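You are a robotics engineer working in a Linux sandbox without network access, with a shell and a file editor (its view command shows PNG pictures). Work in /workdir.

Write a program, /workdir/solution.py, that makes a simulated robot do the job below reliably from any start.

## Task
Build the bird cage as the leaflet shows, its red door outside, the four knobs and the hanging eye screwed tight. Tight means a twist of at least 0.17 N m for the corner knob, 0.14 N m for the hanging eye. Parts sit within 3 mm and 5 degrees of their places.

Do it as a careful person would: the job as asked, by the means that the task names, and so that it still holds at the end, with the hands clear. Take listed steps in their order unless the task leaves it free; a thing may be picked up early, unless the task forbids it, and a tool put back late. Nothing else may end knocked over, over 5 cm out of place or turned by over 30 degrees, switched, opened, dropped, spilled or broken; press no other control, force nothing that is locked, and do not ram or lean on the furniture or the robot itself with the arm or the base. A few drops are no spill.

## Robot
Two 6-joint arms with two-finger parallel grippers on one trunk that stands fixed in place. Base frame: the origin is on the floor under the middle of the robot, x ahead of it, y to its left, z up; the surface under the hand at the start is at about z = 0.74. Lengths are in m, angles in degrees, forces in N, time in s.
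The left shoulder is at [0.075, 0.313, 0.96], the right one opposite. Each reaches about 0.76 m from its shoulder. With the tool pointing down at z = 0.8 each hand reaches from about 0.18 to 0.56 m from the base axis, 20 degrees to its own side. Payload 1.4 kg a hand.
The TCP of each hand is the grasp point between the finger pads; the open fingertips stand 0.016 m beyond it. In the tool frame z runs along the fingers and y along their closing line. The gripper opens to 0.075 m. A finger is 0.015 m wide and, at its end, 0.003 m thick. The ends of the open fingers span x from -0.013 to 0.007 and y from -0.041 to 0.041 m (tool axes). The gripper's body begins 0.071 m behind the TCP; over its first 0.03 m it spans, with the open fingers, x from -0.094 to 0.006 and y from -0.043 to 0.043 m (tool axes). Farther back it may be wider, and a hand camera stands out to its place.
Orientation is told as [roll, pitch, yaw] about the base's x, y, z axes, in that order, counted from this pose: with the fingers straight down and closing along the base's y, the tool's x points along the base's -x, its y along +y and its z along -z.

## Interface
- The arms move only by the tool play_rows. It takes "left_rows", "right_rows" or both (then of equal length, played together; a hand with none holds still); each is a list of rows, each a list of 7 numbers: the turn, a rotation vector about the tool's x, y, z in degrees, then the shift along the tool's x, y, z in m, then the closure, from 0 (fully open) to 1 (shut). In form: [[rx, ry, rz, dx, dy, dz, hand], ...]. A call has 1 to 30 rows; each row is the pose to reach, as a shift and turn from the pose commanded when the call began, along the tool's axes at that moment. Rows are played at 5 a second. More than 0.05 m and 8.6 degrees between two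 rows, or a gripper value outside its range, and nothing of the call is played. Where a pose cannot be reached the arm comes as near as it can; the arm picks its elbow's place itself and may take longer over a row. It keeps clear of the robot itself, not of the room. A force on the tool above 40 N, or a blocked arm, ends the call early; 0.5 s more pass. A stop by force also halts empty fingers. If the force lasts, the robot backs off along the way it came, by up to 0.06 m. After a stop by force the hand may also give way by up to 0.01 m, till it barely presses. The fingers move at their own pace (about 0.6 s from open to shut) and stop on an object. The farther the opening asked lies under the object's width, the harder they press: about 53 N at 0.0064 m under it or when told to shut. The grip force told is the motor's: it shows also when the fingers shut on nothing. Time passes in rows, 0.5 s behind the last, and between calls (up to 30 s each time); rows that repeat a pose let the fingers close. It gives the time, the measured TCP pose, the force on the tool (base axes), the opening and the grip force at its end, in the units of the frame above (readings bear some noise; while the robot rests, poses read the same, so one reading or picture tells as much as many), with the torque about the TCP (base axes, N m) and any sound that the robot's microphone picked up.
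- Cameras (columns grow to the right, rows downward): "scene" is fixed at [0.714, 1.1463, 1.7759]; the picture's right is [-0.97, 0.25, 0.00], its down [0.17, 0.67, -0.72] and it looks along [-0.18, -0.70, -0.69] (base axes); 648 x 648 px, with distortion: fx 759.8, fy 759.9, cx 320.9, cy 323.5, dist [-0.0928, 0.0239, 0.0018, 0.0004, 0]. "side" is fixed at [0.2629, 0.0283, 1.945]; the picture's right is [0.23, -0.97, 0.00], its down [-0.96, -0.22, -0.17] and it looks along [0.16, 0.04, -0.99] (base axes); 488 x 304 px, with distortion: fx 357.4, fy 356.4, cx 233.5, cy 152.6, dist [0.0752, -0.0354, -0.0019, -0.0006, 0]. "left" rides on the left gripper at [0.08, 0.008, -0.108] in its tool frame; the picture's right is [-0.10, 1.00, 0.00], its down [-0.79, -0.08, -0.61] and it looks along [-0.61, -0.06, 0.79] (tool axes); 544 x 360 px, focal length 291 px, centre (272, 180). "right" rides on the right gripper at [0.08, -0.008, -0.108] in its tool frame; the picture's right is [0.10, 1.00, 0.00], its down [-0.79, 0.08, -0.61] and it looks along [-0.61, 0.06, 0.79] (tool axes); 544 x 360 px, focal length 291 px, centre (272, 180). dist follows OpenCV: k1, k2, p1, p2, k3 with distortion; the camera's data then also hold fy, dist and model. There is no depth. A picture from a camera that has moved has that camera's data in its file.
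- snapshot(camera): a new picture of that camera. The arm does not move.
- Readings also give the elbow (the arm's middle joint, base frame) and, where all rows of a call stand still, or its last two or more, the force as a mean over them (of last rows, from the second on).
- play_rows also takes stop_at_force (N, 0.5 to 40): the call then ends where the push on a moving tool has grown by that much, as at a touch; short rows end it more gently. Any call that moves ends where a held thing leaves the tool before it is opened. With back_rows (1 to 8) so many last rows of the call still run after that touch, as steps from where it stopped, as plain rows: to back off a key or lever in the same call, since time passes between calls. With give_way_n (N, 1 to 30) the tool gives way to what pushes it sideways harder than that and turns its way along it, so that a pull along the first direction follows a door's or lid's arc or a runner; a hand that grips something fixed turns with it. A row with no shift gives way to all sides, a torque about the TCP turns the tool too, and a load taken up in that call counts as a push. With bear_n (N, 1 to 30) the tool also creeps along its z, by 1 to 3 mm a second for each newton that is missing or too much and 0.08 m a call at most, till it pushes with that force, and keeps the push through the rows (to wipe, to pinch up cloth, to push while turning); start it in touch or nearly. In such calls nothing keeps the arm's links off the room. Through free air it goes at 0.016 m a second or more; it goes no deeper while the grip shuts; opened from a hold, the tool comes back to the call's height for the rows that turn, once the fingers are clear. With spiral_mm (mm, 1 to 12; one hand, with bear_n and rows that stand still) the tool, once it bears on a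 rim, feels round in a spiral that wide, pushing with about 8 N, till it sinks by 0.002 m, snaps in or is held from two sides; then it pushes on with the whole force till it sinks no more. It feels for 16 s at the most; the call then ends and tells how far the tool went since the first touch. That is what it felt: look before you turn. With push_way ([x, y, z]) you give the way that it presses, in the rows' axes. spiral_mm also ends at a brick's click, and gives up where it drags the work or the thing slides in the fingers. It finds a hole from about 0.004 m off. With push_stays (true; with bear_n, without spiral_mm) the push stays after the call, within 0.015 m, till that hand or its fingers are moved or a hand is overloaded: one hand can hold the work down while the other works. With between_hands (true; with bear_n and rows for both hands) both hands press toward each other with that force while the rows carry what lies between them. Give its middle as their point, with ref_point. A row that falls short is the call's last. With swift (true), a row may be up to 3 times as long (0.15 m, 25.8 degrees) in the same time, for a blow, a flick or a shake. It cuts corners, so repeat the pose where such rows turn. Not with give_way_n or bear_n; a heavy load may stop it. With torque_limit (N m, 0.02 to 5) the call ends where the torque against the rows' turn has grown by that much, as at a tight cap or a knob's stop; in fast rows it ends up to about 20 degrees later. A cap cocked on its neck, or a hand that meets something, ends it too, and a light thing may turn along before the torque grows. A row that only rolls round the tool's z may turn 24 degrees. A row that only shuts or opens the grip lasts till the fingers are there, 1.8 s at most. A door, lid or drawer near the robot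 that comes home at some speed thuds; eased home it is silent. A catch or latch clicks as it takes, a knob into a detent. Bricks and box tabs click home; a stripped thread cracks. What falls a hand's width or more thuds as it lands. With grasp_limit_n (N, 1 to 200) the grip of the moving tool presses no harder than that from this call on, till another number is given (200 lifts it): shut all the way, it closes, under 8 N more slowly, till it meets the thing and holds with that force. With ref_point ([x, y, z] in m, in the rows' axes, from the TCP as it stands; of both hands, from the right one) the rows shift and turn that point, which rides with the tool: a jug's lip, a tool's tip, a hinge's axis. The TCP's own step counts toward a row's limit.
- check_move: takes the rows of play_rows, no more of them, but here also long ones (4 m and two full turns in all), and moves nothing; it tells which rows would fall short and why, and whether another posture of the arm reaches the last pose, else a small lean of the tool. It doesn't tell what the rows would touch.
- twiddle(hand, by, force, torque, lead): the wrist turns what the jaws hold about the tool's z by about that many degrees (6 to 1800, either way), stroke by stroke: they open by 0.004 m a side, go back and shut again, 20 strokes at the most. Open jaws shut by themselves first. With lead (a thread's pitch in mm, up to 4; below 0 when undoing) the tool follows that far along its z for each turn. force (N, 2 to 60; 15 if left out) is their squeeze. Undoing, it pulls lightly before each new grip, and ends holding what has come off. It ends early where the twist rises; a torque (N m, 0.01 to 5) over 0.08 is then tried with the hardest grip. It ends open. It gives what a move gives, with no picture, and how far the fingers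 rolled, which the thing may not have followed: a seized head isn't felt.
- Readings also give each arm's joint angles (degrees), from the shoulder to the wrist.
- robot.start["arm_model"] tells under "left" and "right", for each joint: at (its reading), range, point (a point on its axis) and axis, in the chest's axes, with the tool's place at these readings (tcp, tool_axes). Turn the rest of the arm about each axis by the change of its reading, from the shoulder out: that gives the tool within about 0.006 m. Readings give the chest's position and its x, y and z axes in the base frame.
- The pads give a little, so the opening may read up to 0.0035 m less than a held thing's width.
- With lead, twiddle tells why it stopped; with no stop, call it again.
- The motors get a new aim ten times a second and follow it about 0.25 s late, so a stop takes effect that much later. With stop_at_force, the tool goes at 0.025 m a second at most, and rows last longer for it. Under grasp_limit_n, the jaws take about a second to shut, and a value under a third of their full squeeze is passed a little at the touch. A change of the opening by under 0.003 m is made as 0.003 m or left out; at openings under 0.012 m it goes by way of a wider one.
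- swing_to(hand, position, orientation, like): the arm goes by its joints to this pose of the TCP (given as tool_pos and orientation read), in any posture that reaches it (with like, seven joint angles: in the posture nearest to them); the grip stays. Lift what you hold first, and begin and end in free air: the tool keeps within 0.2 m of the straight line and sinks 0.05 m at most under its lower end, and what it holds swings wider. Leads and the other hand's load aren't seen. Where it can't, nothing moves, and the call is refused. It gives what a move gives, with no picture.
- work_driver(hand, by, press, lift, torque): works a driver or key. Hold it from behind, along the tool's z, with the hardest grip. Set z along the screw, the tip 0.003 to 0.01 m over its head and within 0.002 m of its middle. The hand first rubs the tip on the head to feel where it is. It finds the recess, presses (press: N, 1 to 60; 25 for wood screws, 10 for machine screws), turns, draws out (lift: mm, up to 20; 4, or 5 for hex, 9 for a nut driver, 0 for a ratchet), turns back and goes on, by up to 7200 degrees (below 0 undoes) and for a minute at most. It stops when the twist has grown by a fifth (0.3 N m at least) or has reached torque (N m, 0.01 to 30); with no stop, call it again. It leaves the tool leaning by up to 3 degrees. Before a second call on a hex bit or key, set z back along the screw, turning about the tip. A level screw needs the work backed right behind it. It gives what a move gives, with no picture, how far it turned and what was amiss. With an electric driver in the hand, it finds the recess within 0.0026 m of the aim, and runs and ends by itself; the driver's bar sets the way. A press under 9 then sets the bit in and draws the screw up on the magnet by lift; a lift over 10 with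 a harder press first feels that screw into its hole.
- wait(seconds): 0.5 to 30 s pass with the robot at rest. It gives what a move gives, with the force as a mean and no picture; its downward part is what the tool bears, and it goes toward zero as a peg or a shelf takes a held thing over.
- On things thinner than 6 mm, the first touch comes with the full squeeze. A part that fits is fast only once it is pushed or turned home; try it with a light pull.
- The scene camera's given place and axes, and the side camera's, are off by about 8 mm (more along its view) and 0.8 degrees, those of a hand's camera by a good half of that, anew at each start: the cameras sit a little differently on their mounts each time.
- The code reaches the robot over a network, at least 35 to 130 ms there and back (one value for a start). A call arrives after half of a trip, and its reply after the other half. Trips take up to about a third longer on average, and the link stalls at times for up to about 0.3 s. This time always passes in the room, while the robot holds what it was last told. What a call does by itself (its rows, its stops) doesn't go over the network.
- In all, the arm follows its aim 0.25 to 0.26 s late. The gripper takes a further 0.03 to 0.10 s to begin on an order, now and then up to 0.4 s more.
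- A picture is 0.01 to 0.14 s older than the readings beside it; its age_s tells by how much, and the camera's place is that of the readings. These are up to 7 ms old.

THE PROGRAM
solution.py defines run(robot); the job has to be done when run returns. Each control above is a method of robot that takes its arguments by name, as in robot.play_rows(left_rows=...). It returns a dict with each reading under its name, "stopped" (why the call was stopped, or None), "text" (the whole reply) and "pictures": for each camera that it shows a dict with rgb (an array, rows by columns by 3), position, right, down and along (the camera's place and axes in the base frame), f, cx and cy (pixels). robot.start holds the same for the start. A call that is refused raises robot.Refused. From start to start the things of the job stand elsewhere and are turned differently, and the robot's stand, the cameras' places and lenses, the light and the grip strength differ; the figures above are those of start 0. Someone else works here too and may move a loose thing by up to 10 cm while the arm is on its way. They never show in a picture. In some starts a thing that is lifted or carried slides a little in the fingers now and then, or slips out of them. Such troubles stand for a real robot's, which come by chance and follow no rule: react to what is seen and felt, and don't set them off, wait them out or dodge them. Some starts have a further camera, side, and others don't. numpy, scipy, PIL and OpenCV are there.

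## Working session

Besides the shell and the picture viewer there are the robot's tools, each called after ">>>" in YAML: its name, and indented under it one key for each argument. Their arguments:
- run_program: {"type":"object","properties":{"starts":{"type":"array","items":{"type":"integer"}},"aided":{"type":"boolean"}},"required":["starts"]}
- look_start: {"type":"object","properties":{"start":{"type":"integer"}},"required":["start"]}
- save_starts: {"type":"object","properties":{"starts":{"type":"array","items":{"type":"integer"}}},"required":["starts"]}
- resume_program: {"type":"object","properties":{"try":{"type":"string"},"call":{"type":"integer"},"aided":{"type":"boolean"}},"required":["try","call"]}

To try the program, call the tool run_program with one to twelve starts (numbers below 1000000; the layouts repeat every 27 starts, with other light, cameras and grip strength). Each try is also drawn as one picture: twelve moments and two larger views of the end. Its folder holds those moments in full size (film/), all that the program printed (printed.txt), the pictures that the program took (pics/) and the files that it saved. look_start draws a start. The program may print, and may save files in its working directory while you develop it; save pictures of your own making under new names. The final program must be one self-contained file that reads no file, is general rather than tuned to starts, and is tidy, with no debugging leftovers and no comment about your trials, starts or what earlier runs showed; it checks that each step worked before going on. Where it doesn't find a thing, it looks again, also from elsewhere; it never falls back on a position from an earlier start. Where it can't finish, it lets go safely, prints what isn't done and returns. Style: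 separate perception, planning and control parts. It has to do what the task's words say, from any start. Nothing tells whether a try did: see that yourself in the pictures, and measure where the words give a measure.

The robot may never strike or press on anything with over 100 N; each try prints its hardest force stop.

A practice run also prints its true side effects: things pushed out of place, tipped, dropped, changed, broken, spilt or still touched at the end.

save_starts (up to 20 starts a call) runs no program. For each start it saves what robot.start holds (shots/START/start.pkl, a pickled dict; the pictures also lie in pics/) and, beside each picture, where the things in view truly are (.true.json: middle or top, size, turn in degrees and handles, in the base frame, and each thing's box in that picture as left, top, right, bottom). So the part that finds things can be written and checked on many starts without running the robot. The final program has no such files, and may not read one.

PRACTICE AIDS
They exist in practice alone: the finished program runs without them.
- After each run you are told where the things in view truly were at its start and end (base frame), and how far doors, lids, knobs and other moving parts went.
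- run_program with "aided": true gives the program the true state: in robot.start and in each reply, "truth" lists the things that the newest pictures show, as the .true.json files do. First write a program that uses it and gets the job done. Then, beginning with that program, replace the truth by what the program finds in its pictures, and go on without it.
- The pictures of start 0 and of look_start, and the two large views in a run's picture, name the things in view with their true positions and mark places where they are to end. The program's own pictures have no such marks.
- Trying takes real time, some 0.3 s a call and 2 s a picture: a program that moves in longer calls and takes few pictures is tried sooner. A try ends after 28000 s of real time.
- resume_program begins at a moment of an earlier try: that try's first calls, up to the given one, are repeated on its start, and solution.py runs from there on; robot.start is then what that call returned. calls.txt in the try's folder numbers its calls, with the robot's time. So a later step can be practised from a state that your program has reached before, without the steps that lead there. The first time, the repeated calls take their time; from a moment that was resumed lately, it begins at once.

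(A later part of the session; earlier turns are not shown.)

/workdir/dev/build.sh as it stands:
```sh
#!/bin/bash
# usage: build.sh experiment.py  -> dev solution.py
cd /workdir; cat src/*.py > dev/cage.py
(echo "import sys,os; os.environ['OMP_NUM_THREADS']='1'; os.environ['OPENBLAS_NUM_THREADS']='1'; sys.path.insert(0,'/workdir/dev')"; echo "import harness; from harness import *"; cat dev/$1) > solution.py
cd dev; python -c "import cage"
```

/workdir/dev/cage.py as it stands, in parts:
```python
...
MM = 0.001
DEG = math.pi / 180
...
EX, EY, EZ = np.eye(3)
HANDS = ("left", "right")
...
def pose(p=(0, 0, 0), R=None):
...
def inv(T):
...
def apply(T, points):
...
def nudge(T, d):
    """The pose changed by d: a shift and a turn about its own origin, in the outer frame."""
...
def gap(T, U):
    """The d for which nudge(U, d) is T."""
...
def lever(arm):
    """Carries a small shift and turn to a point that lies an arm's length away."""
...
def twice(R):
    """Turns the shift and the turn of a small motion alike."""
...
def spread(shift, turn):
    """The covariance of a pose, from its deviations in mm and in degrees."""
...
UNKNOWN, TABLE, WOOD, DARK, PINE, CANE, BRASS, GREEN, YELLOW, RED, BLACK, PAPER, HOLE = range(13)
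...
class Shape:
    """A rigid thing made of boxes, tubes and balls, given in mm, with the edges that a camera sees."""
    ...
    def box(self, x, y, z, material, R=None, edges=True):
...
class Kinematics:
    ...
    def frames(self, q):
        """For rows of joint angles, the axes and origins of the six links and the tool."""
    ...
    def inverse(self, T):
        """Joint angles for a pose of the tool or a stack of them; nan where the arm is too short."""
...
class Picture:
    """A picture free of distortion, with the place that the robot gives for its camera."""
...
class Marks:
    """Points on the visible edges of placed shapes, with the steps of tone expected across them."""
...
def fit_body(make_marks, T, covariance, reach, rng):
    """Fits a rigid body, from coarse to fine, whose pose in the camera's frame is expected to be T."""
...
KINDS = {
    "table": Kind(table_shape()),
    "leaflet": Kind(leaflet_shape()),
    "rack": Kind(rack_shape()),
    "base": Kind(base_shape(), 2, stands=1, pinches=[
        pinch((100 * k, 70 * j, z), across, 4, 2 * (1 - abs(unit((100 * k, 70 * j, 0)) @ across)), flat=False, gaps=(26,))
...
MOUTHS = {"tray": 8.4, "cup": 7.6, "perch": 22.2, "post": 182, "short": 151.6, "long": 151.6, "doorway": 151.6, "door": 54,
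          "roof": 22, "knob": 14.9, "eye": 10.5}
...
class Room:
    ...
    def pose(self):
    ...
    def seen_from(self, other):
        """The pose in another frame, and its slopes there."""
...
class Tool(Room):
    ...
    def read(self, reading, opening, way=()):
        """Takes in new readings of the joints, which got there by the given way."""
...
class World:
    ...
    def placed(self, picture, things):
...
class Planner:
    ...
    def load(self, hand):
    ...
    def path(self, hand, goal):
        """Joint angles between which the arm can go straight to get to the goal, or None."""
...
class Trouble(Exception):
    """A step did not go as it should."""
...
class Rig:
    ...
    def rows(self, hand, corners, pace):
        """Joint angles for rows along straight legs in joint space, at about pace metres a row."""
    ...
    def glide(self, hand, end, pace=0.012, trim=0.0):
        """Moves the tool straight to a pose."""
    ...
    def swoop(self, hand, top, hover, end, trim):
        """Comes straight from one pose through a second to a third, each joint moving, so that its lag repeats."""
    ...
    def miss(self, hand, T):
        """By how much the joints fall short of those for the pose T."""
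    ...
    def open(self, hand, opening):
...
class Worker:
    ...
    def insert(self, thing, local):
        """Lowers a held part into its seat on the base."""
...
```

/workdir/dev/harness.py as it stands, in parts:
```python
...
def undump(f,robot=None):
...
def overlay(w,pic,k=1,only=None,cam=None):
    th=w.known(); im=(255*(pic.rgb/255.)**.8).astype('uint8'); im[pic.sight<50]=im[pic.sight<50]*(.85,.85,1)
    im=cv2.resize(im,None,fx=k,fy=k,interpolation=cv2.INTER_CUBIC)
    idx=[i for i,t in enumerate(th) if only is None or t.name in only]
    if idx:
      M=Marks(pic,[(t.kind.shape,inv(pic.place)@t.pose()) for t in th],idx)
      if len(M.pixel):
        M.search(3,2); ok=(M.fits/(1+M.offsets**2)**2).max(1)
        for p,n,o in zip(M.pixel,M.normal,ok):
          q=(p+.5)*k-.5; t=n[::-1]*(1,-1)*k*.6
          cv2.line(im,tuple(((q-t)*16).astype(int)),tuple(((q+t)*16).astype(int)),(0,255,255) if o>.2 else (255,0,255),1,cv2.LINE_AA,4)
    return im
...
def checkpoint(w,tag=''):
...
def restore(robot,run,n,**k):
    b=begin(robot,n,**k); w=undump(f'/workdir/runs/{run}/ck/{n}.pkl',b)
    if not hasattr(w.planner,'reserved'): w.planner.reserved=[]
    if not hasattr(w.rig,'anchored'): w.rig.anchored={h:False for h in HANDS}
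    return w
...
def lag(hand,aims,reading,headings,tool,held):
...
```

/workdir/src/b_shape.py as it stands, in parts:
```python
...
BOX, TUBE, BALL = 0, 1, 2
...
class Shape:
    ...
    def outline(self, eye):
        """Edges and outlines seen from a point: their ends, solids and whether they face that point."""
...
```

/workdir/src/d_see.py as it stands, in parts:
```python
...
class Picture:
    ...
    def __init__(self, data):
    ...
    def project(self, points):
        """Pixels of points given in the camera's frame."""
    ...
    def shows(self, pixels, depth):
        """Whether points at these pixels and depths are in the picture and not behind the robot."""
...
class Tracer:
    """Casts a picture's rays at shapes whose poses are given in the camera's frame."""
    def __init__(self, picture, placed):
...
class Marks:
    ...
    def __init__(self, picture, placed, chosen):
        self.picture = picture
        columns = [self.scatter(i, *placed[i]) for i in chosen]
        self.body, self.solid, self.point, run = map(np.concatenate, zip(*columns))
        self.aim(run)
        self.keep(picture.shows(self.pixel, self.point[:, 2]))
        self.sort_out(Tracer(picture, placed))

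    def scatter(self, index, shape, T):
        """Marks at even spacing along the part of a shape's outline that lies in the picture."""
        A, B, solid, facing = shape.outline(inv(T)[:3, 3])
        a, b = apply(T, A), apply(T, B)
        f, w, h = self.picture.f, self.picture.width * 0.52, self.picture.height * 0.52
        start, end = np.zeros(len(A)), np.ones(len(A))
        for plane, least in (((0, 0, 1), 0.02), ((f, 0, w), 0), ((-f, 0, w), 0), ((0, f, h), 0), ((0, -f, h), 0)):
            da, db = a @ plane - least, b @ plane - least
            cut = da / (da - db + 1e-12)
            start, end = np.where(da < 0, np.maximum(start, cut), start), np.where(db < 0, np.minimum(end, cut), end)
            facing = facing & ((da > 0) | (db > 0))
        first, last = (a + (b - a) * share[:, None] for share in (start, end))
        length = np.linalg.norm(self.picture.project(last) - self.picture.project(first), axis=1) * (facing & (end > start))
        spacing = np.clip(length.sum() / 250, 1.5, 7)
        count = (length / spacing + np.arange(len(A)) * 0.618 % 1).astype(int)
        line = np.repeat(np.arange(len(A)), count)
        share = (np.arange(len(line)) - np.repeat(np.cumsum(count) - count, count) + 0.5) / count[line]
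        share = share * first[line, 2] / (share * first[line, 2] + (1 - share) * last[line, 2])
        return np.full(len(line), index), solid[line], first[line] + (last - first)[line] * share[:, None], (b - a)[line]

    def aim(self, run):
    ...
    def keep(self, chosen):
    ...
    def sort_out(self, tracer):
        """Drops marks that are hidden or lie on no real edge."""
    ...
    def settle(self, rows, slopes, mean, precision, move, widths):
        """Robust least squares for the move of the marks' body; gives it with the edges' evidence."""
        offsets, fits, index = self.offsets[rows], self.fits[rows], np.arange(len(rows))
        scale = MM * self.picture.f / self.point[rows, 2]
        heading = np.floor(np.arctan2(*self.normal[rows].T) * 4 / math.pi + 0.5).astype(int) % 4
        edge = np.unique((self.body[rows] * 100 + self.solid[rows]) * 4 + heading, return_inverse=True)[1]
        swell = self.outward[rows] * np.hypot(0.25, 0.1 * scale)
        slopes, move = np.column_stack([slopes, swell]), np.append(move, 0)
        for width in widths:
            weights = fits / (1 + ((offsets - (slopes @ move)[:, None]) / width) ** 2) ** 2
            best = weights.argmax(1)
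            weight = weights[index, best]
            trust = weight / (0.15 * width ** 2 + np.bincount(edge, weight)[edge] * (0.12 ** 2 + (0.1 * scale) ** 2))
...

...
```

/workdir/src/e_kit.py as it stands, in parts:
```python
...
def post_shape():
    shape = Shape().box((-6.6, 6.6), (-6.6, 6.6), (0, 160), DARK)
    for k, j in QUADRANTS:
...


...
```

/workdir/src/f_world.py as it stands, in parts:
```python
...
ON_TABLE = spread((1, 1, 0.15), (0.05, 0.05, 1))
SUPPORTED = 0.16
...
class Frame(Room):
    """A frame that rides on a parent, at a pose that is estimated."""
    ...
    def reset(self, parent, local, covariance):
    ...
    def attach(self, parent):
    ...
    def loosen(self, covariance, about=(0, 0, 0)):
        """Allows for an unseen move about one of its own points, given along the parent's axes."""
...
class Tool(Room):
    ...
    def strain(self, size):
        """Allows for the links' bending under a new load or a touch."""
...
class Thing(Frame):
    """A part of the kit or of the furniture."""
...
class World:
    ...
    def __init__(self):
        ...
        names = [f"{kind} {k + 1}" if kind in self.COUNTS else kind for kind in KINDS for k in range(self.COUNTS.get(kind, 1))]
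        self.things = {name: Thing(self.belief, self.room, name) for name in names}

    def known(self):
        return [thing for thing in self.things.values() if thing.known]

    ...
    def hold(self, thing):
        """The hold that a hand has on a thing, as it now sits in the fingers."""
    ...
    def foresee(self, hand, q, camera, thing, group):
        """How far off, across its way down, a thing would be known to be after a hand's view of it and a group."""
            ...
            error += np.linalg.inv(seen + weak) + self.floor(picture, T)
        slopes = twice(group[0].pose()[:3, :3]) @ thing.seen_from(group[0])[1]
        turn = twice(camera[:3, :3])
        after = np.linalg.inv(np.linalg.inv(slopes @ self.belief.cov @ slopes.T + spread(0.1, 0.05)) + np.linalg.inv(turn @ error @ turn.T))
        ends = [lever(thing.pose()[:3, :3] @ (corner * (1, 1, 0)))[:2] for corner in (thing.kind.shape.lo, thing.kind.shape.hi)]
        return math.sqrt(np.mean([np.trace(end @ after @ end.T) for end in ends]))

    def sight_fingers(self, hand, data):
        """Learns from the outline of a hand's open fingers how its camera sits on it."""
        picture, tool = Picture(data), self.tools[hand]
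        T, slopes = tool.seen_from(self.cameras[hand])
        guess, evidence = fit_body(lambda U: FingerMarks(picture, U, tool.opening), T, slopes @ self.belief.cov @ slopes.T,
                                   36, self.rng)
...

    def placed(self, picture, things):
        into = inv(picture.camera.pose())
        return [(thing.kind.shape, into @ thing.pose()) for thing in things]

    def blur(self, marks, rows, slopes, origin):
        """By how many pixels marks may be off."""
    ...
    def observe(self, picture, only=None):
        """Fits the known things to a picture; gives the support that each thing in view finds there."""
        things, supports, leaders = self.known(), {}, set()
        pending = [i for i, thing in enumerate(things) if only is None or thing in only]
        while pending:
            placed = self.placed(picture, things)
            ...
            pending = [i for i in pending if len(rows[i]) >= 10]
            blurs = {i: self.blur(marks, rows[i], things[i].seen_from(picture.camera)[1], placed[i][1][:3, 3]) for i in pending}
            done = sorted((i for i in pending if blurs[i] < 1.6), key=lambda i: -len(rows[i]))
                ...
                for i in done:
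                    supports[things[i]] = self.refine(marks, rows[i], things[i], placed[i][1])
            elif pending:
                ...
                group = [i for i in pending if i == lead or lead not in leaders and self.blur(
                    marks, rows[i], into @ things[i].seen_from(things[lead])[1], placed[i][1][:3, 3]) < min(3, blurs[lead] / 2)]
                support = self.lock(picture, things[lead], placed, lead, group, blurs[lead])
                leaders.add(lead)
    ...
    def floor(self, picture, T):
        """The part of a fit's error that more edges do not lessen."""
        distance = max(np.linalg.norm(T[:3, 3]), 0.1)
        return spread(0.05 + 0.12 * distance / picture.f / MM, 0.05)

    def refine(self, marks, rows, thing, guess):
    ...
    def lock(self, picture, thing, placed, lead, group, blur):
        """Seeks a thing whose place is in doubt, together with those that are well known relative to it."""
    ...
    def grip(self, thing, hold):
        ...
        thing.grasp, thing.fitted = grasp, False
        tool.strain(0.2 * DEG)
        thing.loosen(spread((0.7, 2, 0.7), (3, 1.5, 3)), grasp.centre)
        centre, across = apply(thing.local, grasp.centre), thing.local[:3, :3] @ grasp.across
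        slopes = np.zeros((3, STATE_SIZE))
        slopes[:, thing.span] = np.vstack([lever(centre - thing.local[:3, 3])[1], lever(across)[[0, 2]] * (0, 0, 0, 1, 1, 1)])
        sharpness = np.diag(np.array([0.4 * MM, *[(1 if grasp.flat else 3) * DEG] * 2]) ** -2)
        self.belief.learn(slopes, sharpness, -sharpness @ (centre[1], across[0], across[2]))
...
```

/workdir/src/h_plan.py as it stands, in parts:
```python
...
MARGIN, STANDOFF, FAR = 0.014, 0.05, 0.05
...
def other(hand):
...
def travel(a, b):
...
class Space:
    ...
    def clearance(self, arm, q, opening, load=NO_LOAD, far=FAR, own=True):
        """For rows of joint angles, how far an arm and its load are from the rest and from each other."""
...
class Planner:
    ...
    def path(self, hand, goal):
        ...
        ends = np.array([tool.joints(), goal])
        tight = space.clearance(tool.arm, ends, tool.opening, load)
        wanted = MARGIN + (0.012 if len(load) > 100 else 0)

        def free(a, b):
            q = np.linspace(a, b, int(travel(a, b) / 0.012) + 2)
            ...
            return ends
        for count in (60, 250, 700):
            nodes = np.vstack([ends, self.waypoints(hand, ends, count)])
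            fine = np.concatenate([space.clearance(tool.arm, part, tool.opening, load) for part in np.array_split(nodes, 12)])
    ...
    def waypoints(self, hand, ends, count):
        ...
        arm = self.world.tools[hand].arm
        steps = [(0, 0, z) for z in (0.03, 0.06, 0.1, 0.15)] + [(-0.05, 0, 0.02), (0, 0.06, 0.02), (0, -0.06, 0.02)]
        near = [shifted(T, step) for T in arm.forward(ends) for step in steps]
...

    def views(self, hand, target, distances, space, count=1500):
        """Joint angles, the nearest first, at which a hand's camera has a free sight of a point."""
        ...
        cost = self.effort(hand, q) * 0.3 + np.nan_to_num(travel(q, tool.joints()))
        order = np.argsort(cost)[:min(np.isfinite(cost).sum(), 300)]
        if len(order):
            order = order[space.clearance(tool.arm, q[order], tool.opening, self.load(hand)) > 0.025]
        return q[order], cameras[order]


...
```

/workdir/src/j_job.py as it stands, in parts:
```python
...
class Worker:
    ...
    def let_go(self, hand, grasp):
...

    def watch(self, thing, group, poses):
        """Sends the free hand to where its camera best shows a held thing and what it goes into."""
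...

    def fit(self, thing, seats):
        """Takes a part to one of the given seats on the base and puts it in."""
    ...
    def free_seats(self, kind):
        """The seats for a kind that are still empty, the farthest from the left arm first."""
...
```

View /workdir/tmp/a.png

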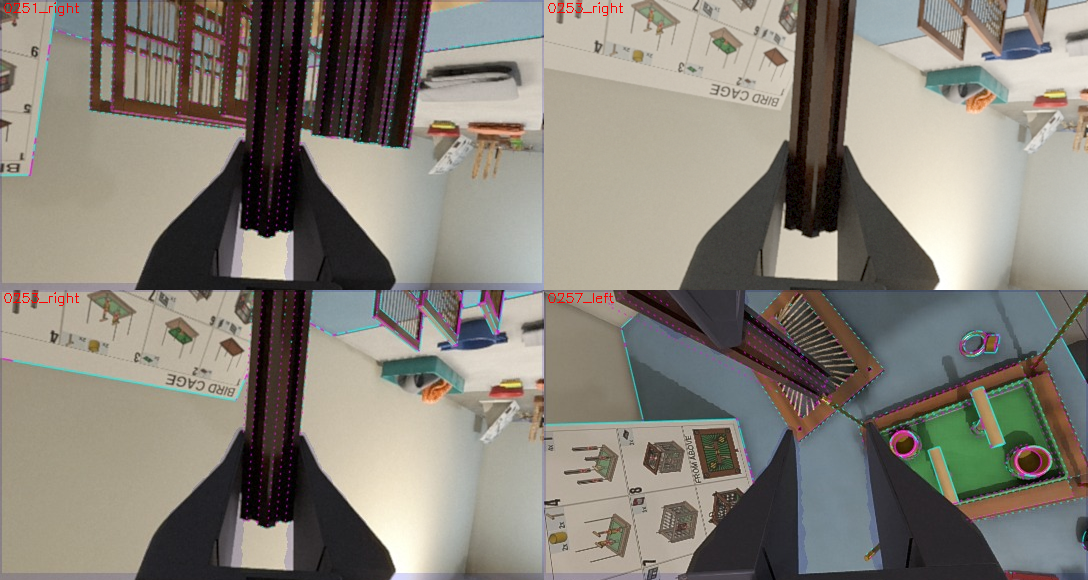

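```bash
cd /workdir; sed -n 1,68p src/b_shape.py; sed -n 113,140p src/b_shape.py; cd dev; python ov.py 019 s5 c2 r253:230,150,310,250 r251:230,150,310,250
```

```text
# ---------------------------------------------------------------------------- geometry: shapes

BOX, TUBE, BALL = 0, 1, 2
UNKNOWN, TABLE, WOOD, DARK, PINE, CANE, BRASS, GREEN, YELLOW, RED, BLACK, PAPER, HOLE = range(13)
CORNERS = np.array(list(itertools.product((-1.0, 1.0), repeat=3)))


class Shape:
    """A rigid thing made of boxes, tubes and balls, given in mm, with the edges that a camera sees."""

    def __init__(self):
        self.solids, self.lines, self.rounds = [], [], []

    def box(self, x, y, z, material, R=None, edges=True):
        lo, hi = np.sort(np.array([x, y, z], float) * MM, axis=1).T
        R = np.eye(3) if R is None else R
        centre, half = R @ (lo + hi) / 2, (hi - lo) / 2
        for axis, s, t in itertools.product(range(3) if edges else (), (-1, 1), (-1, 1)):
            n1, n2 = s * R[:, (axis + 1) % 3], t * R[:, (axis + 2) % 3]
            mid = centre + n1 * half[(axis + 1) % 3] + n2 * half[(axis + 2) % 3]
            run = R[:, axis] * half[axis]
            self.lines.append((mid - run, mid + run, n1, n2, len(self.solids)))
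        self.solids.append((BOX, R, centre, half, 0.0, material))
        return self

    def tube(self, a, b, radius, material, bore=0.0, rims=True, edges=True):
        a, b = np.array(a, float) * MM, np.array(b, float) * MM
        radius, bore, R = radius * MM, bore * MM, align(EZ, b - a)
        count = 12 if radius < 0.007 else 24
        circles = [(radius, 1)] + ([(bore, -1)] if bore else [])
        for (end, up), (r, out) in itertools.product(((a, -1), (b, 1)) if rims and edges else (), circles):
            for angle in np.arange(count) * 2 * math.pi / count:
                radial = R @ (math.cos(angle), math.sin(angle), 0)
                run = np.cross(R[:, 2], radial) * r * math.pi / count
                mid = end + radial * r * (1 - (math.pi / count) ** 2 / 6)
                self.lines.append((mid - run, mid + run, up * R[:, 2], out * radial, len(self.solids)))
        if edges:
            self.rounds.append(len(self.solids))
        half = np.array([radius, radius, np.linalg.norm(b - a) / 2])
        self.solids.append((TUBE, R, (a + b) / 2, half, bore, material))
        return self

    def ball(self, centre, radius, material):
        self.rounds.append(len(self.solids))
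        self.solids.append((BALL, np.eye(3), np.array(centre, float) * MM, np.full(3, radius * MM), 0.0, material))
        return self

    def include(self, other, T):
        """Adds the solids of another shape that stands at the pose T."""
        first, R = len(self.solids), T[:3, :3]
        self.solids += [(kind, R @ axes, apply(T, centre), *rest) for kind, axes, centre, *rest in other.solids]
        self.lines += [(apply(T, a), apply(T, b), R @ n1, R @ n2, first + solid) for a, b, n1, n2, solid in other.lines]
        self.rounds += [first + solid for solid in other.rounds]
        return self

    def done(self):
        self.kind, self.R, self.centre, self.half, self.bore, self.material = map(np.array, zip(*self.solids))
        self.corners = self.centre[:, None] + np.einsum("nij,nkj->nki", self.R, CORNERS * self.half[:, None])
        self.lo, self.hi = self.corners.min((0, 1)), self.corners.max((0, 1))
        self.axes = self.R.transpose(1, 2, 0).reshape(3, -1)
        self.origin = np.einsum("nji,nj->in", self.R, self.centre)
        lines = [np.array(column) for column in zip(*self.lines)] or [np.zeros((0, 3))] * 4 + [np.zeros(0, int)]
        self.line_a, self.line_b, self.line_n1, self.line_n2, self.line_solid = lines
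        rounds = np.array(self.rounds, int)
        self.tubes, self.balls = rounds[self.kind[rounds] == TUBE], rounds[self.kind[rounds] == BALL]
        return self

    def outline(self, eye):
        """Edges and outlines seen from a point: their ends, solids and whether they face that point."""
        view = eye - (self.line_a + self.line_b) / 2
        facing = ((view * self.line_n1).sum(1) > 0) | ((view * self.line_n2).sum(1) > 0)
        A, B, solid = [self.line_a], [self.line_b], [self.line_solid]
        if len(self.tubes):
            axis, centre, half = self.R[self.tubes, :, 2], self.centre[self.tubes], self.half[self.tubes]
            out = eye - centre
            out -= axis * (out * axis).sum(1, keepdims=True)
            distance = np.linalg.norm(out, axis=1, keepdims=True) + 1e-9
            cos = np.minimum(half[:, :1] / distance, 1)
            for side in (-1, 1):
                mid = centre + half[:, :1] * (cos * out + side * np.sqrt(1 - cos ** 2) * np.cross(axis, out)) / distance
                A.append(mid - axis * half[:, 2:])
                B.append(mid + axis * half[:, 2:])
                solid.append(self.tubes)
        for i in self.balls:
            R, angles = align(EZ, eye - self.centre[i]), np.arange(12) * math.pi / 6
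            radial = np.outer(np.cos(angles), R[:, 0]) + np.outer(np.sin(angles), R[:, 1])
            mid, run = self.centre[i] + radial * self.half[i, 0], np.cross(R[:, 2], radial) * self.half[i, 0] / 4
            A.append(mid - run)
            B.append(mid + run)
            solid.append(np.full(12, i))
        solid = np.concatenate(solid)
        return np.vstack(A), np.vstack(B), solid, np.concatenate([facing, np.ones(len(solid) - len(facing), bool)])
```

View /workdir/tmp/a.png

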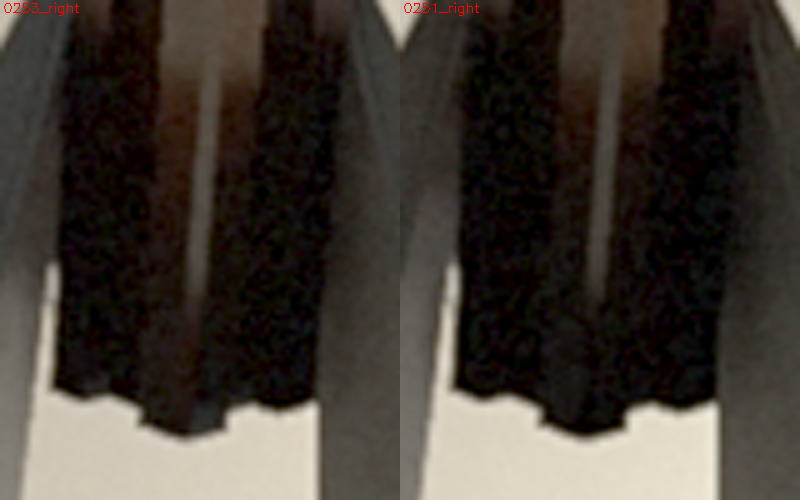

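```bash
cd /workdir; python - <<'E'
p='src/b_shape.py'; s=open(p).read()
s=s.replace('''    def __init__(self):
        self.solids, self.lines, self.rounds = [], [], []
''','''    def __init__(self, bevel=0.0):
        self.solids, self.lines, self.rounds, self.bevel = [], [], [], bevel * MM
''')
s=s.replace('''        """Edges and outlines seen from a point: their ends, solids and whether they face that point."""
        view = eye - (self.line_a + self.line_b) / 2
        facing = ((view * self.line_n1).sum(1) > 0) | ((view * self.line_n2).sum(1) > 0)
''','''        """Edges and outlines seen from a point: their ends, solids, whether they face it, and what rounding takes off them."""
        view = eye - (self.line_a + self.line_b) / 2
        first, second = ((view * normal).sum(1, keepdims=True) for normal in (self.line_n1, self.line_n2))
        facing = ((first > 0) | (second > 0))[:, 0]
        grazing = (np.abs(second) * self.line_n1 + np.abs(first) * self.line_n2) / np.hypot(first, second)
        inset = self.bevel * (first * second < 0) * (self.kind[self.line_solid, None] == BOX) * (grazing - self.line_n1 - self.line_n2)
''')
s=s.replace('''        solid = np.concatenate(solid)
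        return np.vstack(A), np.vstack(B), solid, np.concatenate([facing, np.ones(len(solid) - len(facing), bool)])''','''        solid = np.concatenate(solid)
        more = len(solid) - len(facing)
        return np.vstack(A), np.vstack(B), solid, np.append(facing, np.ones(more, bool)), np.vstack([inset, np.zeros((more, 3))])''')
open(p,'w').write(s)
p='src/d_see.py'; s=open(p).read()
s=s.replace('''        self.body, self.solid, self.point, run = map(np.concatenate, zip(*columns))
        self.aim(run)
        self.keep(picture.shows(self.pixel, self.point[:, 2]))
        self.sort_out(Tracer(picture, placed))
''','''        self.body, self.solid, self.point, run, self.inset = map(np.concatenate, zip(*columns))
        self.aim(run)
        self.keep(picture.shows(self.pixel, self.point[:, 2]))
        self.sort_out(Tracer(picture, placed))
        self.point += self.inset
        self.pixel = picture.project(self.point)
''')
s=s.replace("A, B, solid, facing = shape.outline(inv(T)[:3, 3])","A, B, solid, facing, inset = shape.outline(inv(T)[:3, 3])")
s=s.replace("        return np.full(len(line), index), solid[line], first[line] + (last - first)[line] * share[:, None], (b - a)[line]",
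"        points = first[line] + (last - first)[line] * share[:, None]\n        return np.full(len(line), index), solid[line], points, (b - a)[line], inset[line] @ T[:3, :3].T")
open(p,'w').write(s)
E
grep -n "outline" src/*.py | cut -c1-120; cat dev/ba.py | head -60; ls runs/019*/ov/*.pkl | wc -l; ls runs/*/ov/*.pkl | cut -d/ -f2 | uniq -c
```

```text
src/b_shape.py:113:    def outline(self, eye):
src/b_shape.py:114:        """Edges and outlines seen from a point: their ends, solids, whether they face it, and what r
src/d_see.py:145:        """Marks at even spacing along the part of a shape's outline that lies in the picture."""
src/d_see.py:146:        A, B, solid, facing, inset = shape.outline(inv(T)[:3, 3])
src/d_see.py:288:    """Marks on the outline of a hand's own open fingers, which are darker than what lies behind them."
src/f_world.py:230:        """Learns from the outline of a hand's open fingers how its camera sits on it."""
from cal import *
def bundle(sets,P,free,iters,kitf=None,verbose=True):
    """sets: list of dict(B=[[name,T,prior sd6]],pics=[pic with .C])"""
    kitf=kitf or kit
    for it,(reach,sig) in enumerate(iters):
        K=kitf(P); dK=[]
        for k in free:
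            Q=dict(P);Q[k]+=.1;K2=kitf(Q)
            dK.append({n:K2[n] for n in K if not np.allclose(K2[n].corners,K[n].corners,atol=1e-7) or not np.allclose(K2[n].bore,K[n].bore,atol=1e-7)})
        n=len(free); blocks=[]; pri=[1/(4*MM)**2]*n; x0=[0]*n
        for S in sets:
            S['i']=n; n+=6*len(S['B'])
            for b in S['B']:
                if len(b)<4: b.append(b[1].copy())
                pri+=list(1/np.array(b[2])**2); x0+=list(gap(b[1],b[3]))
        for S in sets:
            for pic in S['pics']:
                C=pic.C; placed=[(K[b[0]],inv(C)@b[1]) for b in S['B']]
                M=Marks(pic,placed,[0 if b[0] in getattr(pic,'skip',()) else 4 for b in S['B']]); M.search(reach,3); pic.M=M
                gc=M.slopes(); g=gc@C[:3,:3].T; X=apply(C,M.point)
                Jc=-np.hstack([g,np.cross(X-C[:3,3],g)]); J=np.zeros((len(g),len(free)+6*len(S['B'])))
                for bi,b in enumerate(S['B']):
                    m=M.body==bi
                    if not m.any(): continue
                    J[m,len(free)+6*bi:len(free)+6*bi+6]=np.hstack([g[m],np.cross(X[m]-b[1][:3,3],g[m])])
                    eye=inv(placed[bi][1])[:3,3]
                    for j,D in enumerate(dK):
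                        if b[0] in D:
                            A,Bb,_,_=D[b[0]].outline(eye)
                            if len(A)!=len(K[b[0]].outline(eye)[0]): continue
                            loc=A[M.line[m]]+(Bb-A)[M.line[m]]*M.share[m,None]
                            J[m,j]=(((loc-M.local[m])@b[1][:3,:3].T)*g[m]).sum(1)/(.1*MM)
                idx=np.r_[np.arange(len(free)),S['i']+np.arange(6*len(S['B'])),n+np.arange(6)]
                blocks.append((pic,np.hstack([J,Jc]),idx)); pic.i=n; n+=6
                pri+=[1/.02**2]*3+[1/.1**2]*3; x0+=list(gap(C,pic.given))
        pri=np.array(pri);x0=np.array(x0);d=np.zeros(n)
        for s in (sig*2,sig*1.4,sig,sig,sig):
            H=np.diag(pri);b=-pri*x0
            for pic,J,idx in blocks:
                M=pic.M;r=M.offsets-(J@d[idx])[:,None]; w=M.fits/(1+(r/s)**2)**2; k=w.argmax(1); i=np.arange(len(k)); w=w[i,k]; pic.w=w; pic.r=r[i,k]
                H[np.ix_(idx,idx)]+=J.T@(J*w[:,None])/s**2; b[idx]+=J.T@(w*M.offsets[i,k])/s**2
            d=np.linalg.solve(H,b)
        for j,k in enumerate(free): P[k]+=d[j]/MM
        for S in sets:
            for bi,b in enumerate(S['B']): b[1]=nudge(b[1],d[S['i']+6*bi:][:6])
            for pic in S['pics']: pic.C=nudge(pic.C,d[pic.i:pic.i+6])
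        if verbose: print('it',it,np.mean([p.w.mean() for S in sets for p in S['pics']]).round(3))
    sd=np.sqrt(np.diag(np.linalg.inv(H)))
    print('  '.join(f'{k}={P[k]:.2f}({sd[j]/MM:.2f})' for j,k in enumerate(free)))
def prior(n):
    t=1e-5
    if n in('rack',): return [t]*6
    if n in('post','short','long','doorway'): return [.0004,.0004,t,.003,.003,.01]
    if n=='perch': return [.0005,.0005,t,.01,.01,.05]
    if n=='door': return [.003,.003,.002,.03,.03,.02]
    return [.0004,.0004,t,t,t,.006]
19
     19 019_start12
```

```bash
cd /workdir/dev; cat > st.py <<'E'
from env import *
def state(run,n):
    w,d,only=undump(glob.glob(f'/workdir/runs/{run}*/ov/{n:04d}.pkl')[0])
    p=Picture.__new__(Picture); p.rgb=d['rgb']; p.f=d['f']; p.centre=d['centre']; p.name=d['name']; p.sight=d['sight'].astype('f4'); p.height,p.width=p.rgb.shape[:2]
    p.smooth=cv2.GaussianBlur(p.rgb.astype('f4'),(0,0),.6); p.camera=w.cameras[p.name]; p.place=p.camera.pose()
    return w,p
E
cat > t.py <<'E'
from st import *
for b in (0,.8,1.2,1.6,2):
    KINDS['post'].shape.bevel=b*MM
    w,p=state('019',253); t=w.things['post 1']; L=t.local.copy()
    T,sl=t.seen_from(p.camera); pl=w.placed(p,[t])
    g,e=fit_body(lambda U:Marks(p,[(t.kind.shape,U)],[0]),T,sl@w.belief.cov@sl.T+spread(2,2),8,w.rng)
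    U=nudge(g,e.move); c=t.grasp.centre
    print(b,round(e.support,2),(apply(U,c)-apply(T,c))*1e3,gap(U,T)[3:]/DEG,apply(p.camera.local@U,c)*1e3)
E
python t.py
```

```text
0 0.38 [0.27 1.21 5.  ] [-0.07 -0.05 -0.2 ] [-2.56  0.34  8.33]
0.8 0.38 [0.27 0.95 2.81] [-0.05 -0.28 -0.2 ] [-1.01  0.2   6.77]
1.2 0.37 [0.29 0.81 1.7 ] [-0.07 -0.26 -0.2 ] [-0.23  0.14  5.97]
1.6 0.37 [0.31 0.66 0.38] [-0.17 -0.25 -0.19] [0.7  0.07 5.03]
2 0.37 [ 0.34  0.49 -1.03] [-0.3  -0.15 -0.19] [1.7  0.   4.02]
```

```bash
cd /workdir; python - <<'E'
p='src/e_kit.py'; s=open(p).read()
s=s.replace("shape = Shape().box((-6.6, 6.6), (-6.6, 6.6), (0, 160), DARK)","shape = Shape(1.3).box((-6.6, 6.6), (-6.6, 6.6), (0, 160), DARK)")
open(p,'w').write(s)
p='src/d_see.py'; s=open(p).read()
s=s.replace("swell = self.outward[rows] * np.hypot(0.25, 0.1 * scale)","swell = self.outward[rows] * np.hypot(0.3, 0.25 * scale)")
open(p,'w').write(s)
p='src/f_world.py'; s=open(p).read()
s=s.replace('''        self.things = {name: Thing(self.belief, self.room, name) for name in names}
''','''        self.things = {name: Thing(self.belief, self.room, name) for name in names}
        # A hand's camera always sees what that hand holds from the same side, and so always with the same error.
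        self.guises = {hand: Frame(self.belief, self.room, np.eye(4), ON_TABLE) for hand in HANDS}
''')
s=s.replace('''    def placed(self, picture, things):
        into = inv(picture.camera.pose())
        return [(thing.kind.shape, into @ thing.pose()) for thing in things]
''','''    def apparent(self, picture, thing):
        """The frame in which a thing appears to a picture's camera."""
        return self.guises[picture.name] if thing.parent is self.tools.get(picture.name) else thing

    def placed(self, picture, things):
        into = inv(picture.camera.pose())
        return [(thing.kind.shape, into @ self.apparent(picture, thing).pose()) for thing in things]
''')
s=s.replace('''        pending = [i for i, thing in enumerate(things) if only is None or thing in only]
''','''        frames = [self.apparent(picture, thing) for thing in things]
        pending = [i for i, thing in enumerate(things) if only is None or thing in only]
''')
s=s.replace("self.blur(marks, rows[i], things[i].seen_from(picture.camera)[1],","self.blur(marks, rows[i], frames[i].seen_from(picture.camera)[1],")
s=s.replace("self.refine(marks, rows[i], things[i], placed[i][1])","self.refine(marks, rows[i], frames[i], placed[i][1])")
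s=s.replace("into @ things[i].seen_from(things[lead])[1]","into @ frames[i].seen_from(frames[lead])[1]")
s=s.replace("self.lock(picture, things[lead], placed","self.lock(picture, frames[lead], placed")
s=s.replace('''        distance = max(np.linalg.norm(T[:3, 3]), 0.1)
        return spread(0.05 + 0.12 * distance / picture.f / MM, 0.05)
''','''        distance, ray = max(np.linalg.norm(T[:3, 3]), 0.1), np.append(T[:3, 3], np.zeros(3))
        return spread(0.05 + 0.12 * distance / picture.f / MM, 0.05) + 0.002 ** 2 * np.outer(ray, ray)
''')
s=s.replace('''        tool.strain(0.2 * DEG)
        thing.loosen(spread((0.7, 2, 0.7), (3, 1.5, 3)), grasp.centre)
''','''        tool.strain(0.2 * DEG)
        thing.loosen(spread((0.7, 2, 0.7), (3, 1.5, 3)), grasp.centre)
        guise, axes = self.guises[hold.hand], twice(thing.local[:3, :3].T @ self.cameras[hold.hand].local[:3, :3])
        guise.reset(thing, np.eye(4), 0)
        guise.loosen(axes @ spread((0.15, 0.2, 1.5), (0.8, 0.8, 0.15)) @ axes.T, grasp.centre)
''')
open(p,'w').write(s)
p='dev/harness.py'; s=open(p).read()
s=s.replace("    if not hasattr(w.planner,'reserved')","    if not hasattr(w.world,'guises'): w.world.guises={h:Frame(w.world.belief,w.world.room,np.eye(4),ON_TABLE) for h in HANDS}\n    if not hasattr(w.planner,'reserved')")
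s=s.replace("M=Marks(pic,[(t.kind.shape,inv(pic.place)@t.pose()) for t in th],idx)","M=Marks(pic,[(t.kind.shape,inv(pic.place)@w.apparent(pic,t).pose()) for t in th],idx)")
open(p,'w').write(s)
E
python - <<'E'
import pickle,glob,numpy as np,sys
sys.path.insert(0,'/workdir/dev')
np.set_printoptions(precision=2,suppress=True,linewidth=200)
D=[]
for f in sorted(glob.glob('/workdir/runs/01[5-9]*/lag.pkl')):
    h=open(f,'rb')
    while True:
        try: D.append(pickle.load(h))
        except EOFError: break
print(len(D))
import collections
for hand in ('left','right'):
  for held in (None,'tray','cup','perch','post','base'):
    S=[d for d in D if d['hand']==hand and (d['held'] or 'x').split()[0]==(held or 'x')]
    if len(S)<3: continue
    lagv=np.array([d['aims'][-1]-d['reading'] for d in S])*57.3; H=np.array([d['heading'] for d in S])
    r=lagv-H*np.array([0.22, 0.5, 0.4, 0.25, 0.33, 0.28])
    print(hand,held,len(S),np.median(r,0),1.48*np.median(abs(r-np.median(r,0)),0))
E
```

```text
310
left None 56 [-0.15 -0.73  0.74 -0.35  0.    0.1 ] [0.47 1.9  2.48 0.8  0.27 0.33]
left perch 18 [-0.01  0.02 -0.05 -0.14  0.06 -0.1 ] [0.11 0.32 0.37 0.43 0.1  0.11]
left base 3 [-0.01 -1.42 -1.07 -1.8   1.81 -0.16] [0.2  0.19 0.4  1.09 0.02 0.39]
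right None 31 [-0.01  0.05 -0.11  0.03 -0.04 -0.06] [0.08 0.4  0.18 0.18 0.2  0.17]
right tray 12 [-0.01 -0.15 -0.11 -0.51  0.09  0.  ] [0.08 0.26 0.38 0.35 0.13 0.15]
right cup 12 [-0.06  0.12 -0.01 -0.16 -0.05 -0.02] [0.06 0.15 0.19 0.27 0.26 0.09]
right post 172 [-0.04 -0.04  0.23 -0.07 -0.08  0.03] [0.07 0.12 0.33 0.63 0.2  0.11]
```

```bash
cd /workdir; python - <<'E'
p='src/f_world.py'; s=open(p).read()
s=s.replace('''        slopes = twice(group[0].pose()[:3, :3]) @ thing.seen_from(group[0])[1]
        turn = twice(camera[:3, :3])
        after = np.linalg.inv(np.linalg.inv(slopes @ self.belief.cov @ slopes.T + spread(0.1, 0.05)) + np.linalg.inv(turn @ error @ turn.T))
        ends = [lever(thing.pose()[:3, :3] @ (corner * (1, 1, 0)))[:2] for corner in (thing.kind.shape.lo, thing.kind.shape.hi)]
        return math.sqrt(np.mean([np.trace(end @ after @ end.T) for end in ends]))
''','''        turn = twice(camera[:3, :3])
        return self.doubt(thing, group[0], np.linalg.inv(turn @ error @ turn.T))

    def doubt(self, thing, target, gained=0):
        """How far a thing's lower corners may be off, across their way down to a target, with some more information."""
        slopes = twice(target.pose()[:3, :3]) @ thing.seen_from(target)[1]
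        after = np.linalg.inv(np.linalg.inv(slopes @ self.belief.cov @ slopes.T + spread(0.1, 0.05)) + gained)
        ends = [lever(thing.pose()[:3, :3] @ (corner * (1, 1, 0)))[:2] for corner in (thing.kind.shape.lo, thing.kind.shape.hi)]
        return math.sqrt(np.mean([np.trace(end @ after @ end.T) for end in ends]))
''')
open(p,'w').write(s)
p='src/h_plan.py'; s=open(p).read()
s=s.replace('''        order = np.argsort(cost)[:min(np.isfinite(cost).sum(), 300)]
        if len(order):
            order = order[space.clearance(tool.arm, q[order], tool.opening, self.load(hand)) > 0.025]
        return q[order], cameras[order]
''','''        order, free = np.argsort(cost)[:np.isfinite(cost).sum()], []
        for first in range(0, len(order), 100):
            part = order[first:first + 100]
            free += list(part[space.clearance(tool.arm, q[part], tool.opening, self.load(hand)) > 0.02])
            if len(free) > wanted:
                break
        return q[free], cameras[free]
''').replace("def views(self, hand, target, distances, space, count=1500):","def views(self, hand, target, distances, space, count=1500, wanted=80):")
s=s.replace('''        tight = space.clearance(tool.arm, ends, tool.opening, load)
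        wanted = MARGIN + (0.012 if len(load) > 100 else 0)

        def free(a, b):''','''        tight = space.clearance(tool.arm, ends, tool.opening, load)
        margin = wanted = MARGIN + (0.012 if len(load) > 100 else 0)

        def free(a, b):''')
s=s.replace('''        for count in (60, 250, 700):
            nodes''','''        for count, wanted in ((60, margin), (250, margin), (250, 0.7 * margin), (700, 0.5 * margin)):
            nodes''')
s=s.replace("steps = [(0, 0, z) for z in (0.03, 0.06, 0.1, 0.15)]","steps = [(0, 0, z) for z in (0.03, 0.06, 0.1, 0.15, 0.2)]")
open(p,'w').write(s)
p='src/j_job.py'; s=open(p).read()
a=s.index('    def watch(self'); b=s.index('    def fit(self')
s=s[:a]+'''    def regard(self, camera, thing):
        """Looks at a held thing, and seeks it more widely if it does not show where it is thought to be."""
        picture = self.look(camera)
        if picture.supports.get(thing, 1) < SUPPORTED:
            thing.parent.strain(0.7 * DEG)
            thing.loosen(spread((3, 0.5, 3), 3), thing.grasp.centre)
            picture.supports |= self.world.observe(picture, [thing])
        log("   ", camera, round(picture.supports.get(thing, -1), 2), tru(self, thing))
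        return picture.supports.get(thing, 0) > SUPPORTED

    def watch(self, thing, poses):
        """Sends the free hand to where its camera best shows a held thing and what it goes into."""
        hand, idle = thing.parent.hand, other(thing.parent.hand)
        group = [self.things["base"]] + [one for one in self.world.known() if one.fitted]
        space = self.planner.space(arm=hand, poses=self.tools[hand].arm.inverse(np.array(poses)))
        q, cameras = self.planner.views(idle, thing.pose()[:3, 3], (0.12, 0.2 + 1.5 * thing.kind.radius), space, 4000, 200)
        chosen = self.world.rng.permutation(len(q))[:30]
        doubts = [self.world.foresee(idle, q[i], cameras[i], thing, group) for i in chosen]
        log("views", len(q), np.sort(doubts)[:8] * 1000)
        for i in chosen[np.argsort(doubts)[:3]]:
            corners = self.planner.path(idle, q[i])
            if corners is not None:
                self.rig.travel(idle, corners)
                return True
        return False

    def locate(self, thing, poses, doubt):
        """Looks from side to side until it is known well enough where a held part is over the base."""
        hand, base = thing.parent.hand, self.things["base"]
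        for _ in range(3):
            if not self.watch(thing, poses):
                break
            self.regard(other(hand), thing)
            self.regard(hand, thing)
            log("  doubt", round(self.world.doubt(thing, base) * 1000, 2))
            if self.world.doubt(thing, base) < doubt:
                break

    def insert(self, thing, local):
        """Lowers a held part into its seat on the base."""
        base, tool = self.things["base"], thing.parent
        hand, mouth = tool.hand, MOUTHS[thing.name.split()[0]] * MM

        def goal(height):
            return base.pose() @ pose(height * EZ) @ local @ inv(thing.local)

        def offset():
            return gap(inv(base.pose()) @ thing.pose(), local)

        def look():
            tool.strain(0.3 * DEG)
            thing.loosen(spread((0.5, 0.1, 0.5), 1), thing.grasp.centre)
            for camera in (other(hand), hand):
                self.regard(camera, thing)
            log("  seen", mm(offset()))

        trim = np.zeros(6)
        for attempt in range(9):
            self.rig.swoop(hand, goal(mouth + 0.028), goal(mouth + 0.005), goal(mouth + 0.005), trim)
            trim += self.rig.miss(hand, goal(mouth + 0.005)) / (1.3 + attempt / 2)
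            log("hover", mm(offset()))
            if attempt % 3 == 0:
                self.locate(thing, [goal(height) for height in np.linspace(0, mouth + 0.03, 5)], 0.0007)
            else:
                self.regard(other(hand), thing)
            log("  seen", mm(offset()))
            self.rig.swoop(hand, goal(mouth + 0.028), goal(mouth + 0.005), goal(mouth - 0.006), trim)
            log("down", mm(offset()))
            look()
            if offset()[2] < mouth - 0.003:
                break
            tool.strain(0.3 * DEG)
        else:
            raise Trouble(f"the {thing.name} does not go in")
        self.rig.glide(hand, goal(-0.002), 0.008, trim)
        log("bottom", mm(offset()), self.rig.reply[f"{hand}_contact_force"])
        look()
        thing.attach(base)
        thing.loosen(spread((1, 1, 2), 1.5))
        self.let_go(hand, thing.grasp)
        for camera in (other(hand), hand):
            self.look(camera)
        log("  left", mm(offset()), tru(self, thing))
        thing.fitted = True

'''+s[b:]
open(p,'w').write(s)
E
cat > dev/x2.py <<'E'
def run(robot):
    w=restore(robot,'018_start12',240,states=True)
    try:
        for n in ('post 1','post 2','post 3','post 4'):
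            w.fit(w.things[n],w.free_seats(n.split()[0])[:1]); checkpoint(w,n)
    except Exception: log(traceback.format_exc())
E
dev/build.sh x2.py
```

```text
(no output)
```

>>> resume_program:
  try: "018_start12"
  call: 240
  aided: true

```text
start 12: the program ran to its end; ended at 688 s after 107 calls; force stops 0; side effects: none; picture: runs/020_start12/film.png
truly, at the start (base frame, m): cage base middle [0.512, 0.052, 0.838], turned 167.0 degrees; cage floor insert middle [0.317, -0.303, 0.753], turned -80.0 degrees; short cage panel middle [0.4, 0.33, 0.823], turned -90.0 degrees; short cage panel middle [0.46, 0.33, 0.823], turned -90.0 degrees; doorway cage panel middle [0.515, 0.33, 0.823], turned -90.0 degrees; long cage panel middle [0.58, 0.33, 0.823], turned -90.0 degrees; cage door middle [0.378, 0.211, 0.75], turned 161.0 degrees; corner post middle [0.33, 0.415, 0.828], turned -90.0 degrees; corner post middle [0.33, 0.358, 0.828], turned -90.0 degrees; corner post middle [0.33, 0.301, 0.828], turned -90.0 degrees; corner post middle [0.33, 0.244, 0.828], turned -90.0 degrees; perch middle [0.38, 0.478, 0.787], turned -90.0 degrees; seed cup middle [0.497, -0.413, 0.755], turned 175.0 degrees; perch middle [0.46, 0.478, 0.787], turned -90.0 degrees; seed cup middle [0.443, -0.418, 0.755], turned -24.0 degrees; cage roof middle [0.542, -0.224, 0.771], turned -76.0 degrees
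truly, at the end (base frame, m): cage base middle [0.384, 0.018, 0.838], turned 176.0 degrees; cage floor insert middle [0.383, 0.018, 0.768], turned -4.0 degrees; short cage panel middle [0.4, 0.33, 0.823], turned -90.0 degrees; short cage panel middle [0.46, 0.33, 0.823], turned -90.0 degrees; doorway cage panel middle [0.515, 0.33, 0.823], turned -90.0 degrees; long cage panel middle [0.58, 0.33, 0.823], turned -90.0 degrees; cage door middle [0.378, 0.211, 0.75], turned 161.0 degrees; corner post middle [0.289, 0.095, 0.835], turned -95.0 degrees; corner post middle [0.279, -0.045, 0.835], turned 176.0 degrees; corner post middle [0.489, 0.08, 0.835], turned -94.0 degrees; corner post middle [0.479, -0.059, 0.835], turned -97.0 degrees; perch middle [0.413, 0.038, 0.798], turned 86.0 degrees; seed cup middle [0.441, -0.017, 0.774], turned -157.0 degrees; perch middle [0.354, -0.002, 0.798], turned 86.0 degrees; seed cup middle [0.326, 0.053, 0.774], turned 65.0 degrees; cage roof middle [0.542, -0.224, 0.771], turned -76.0 degrees
```

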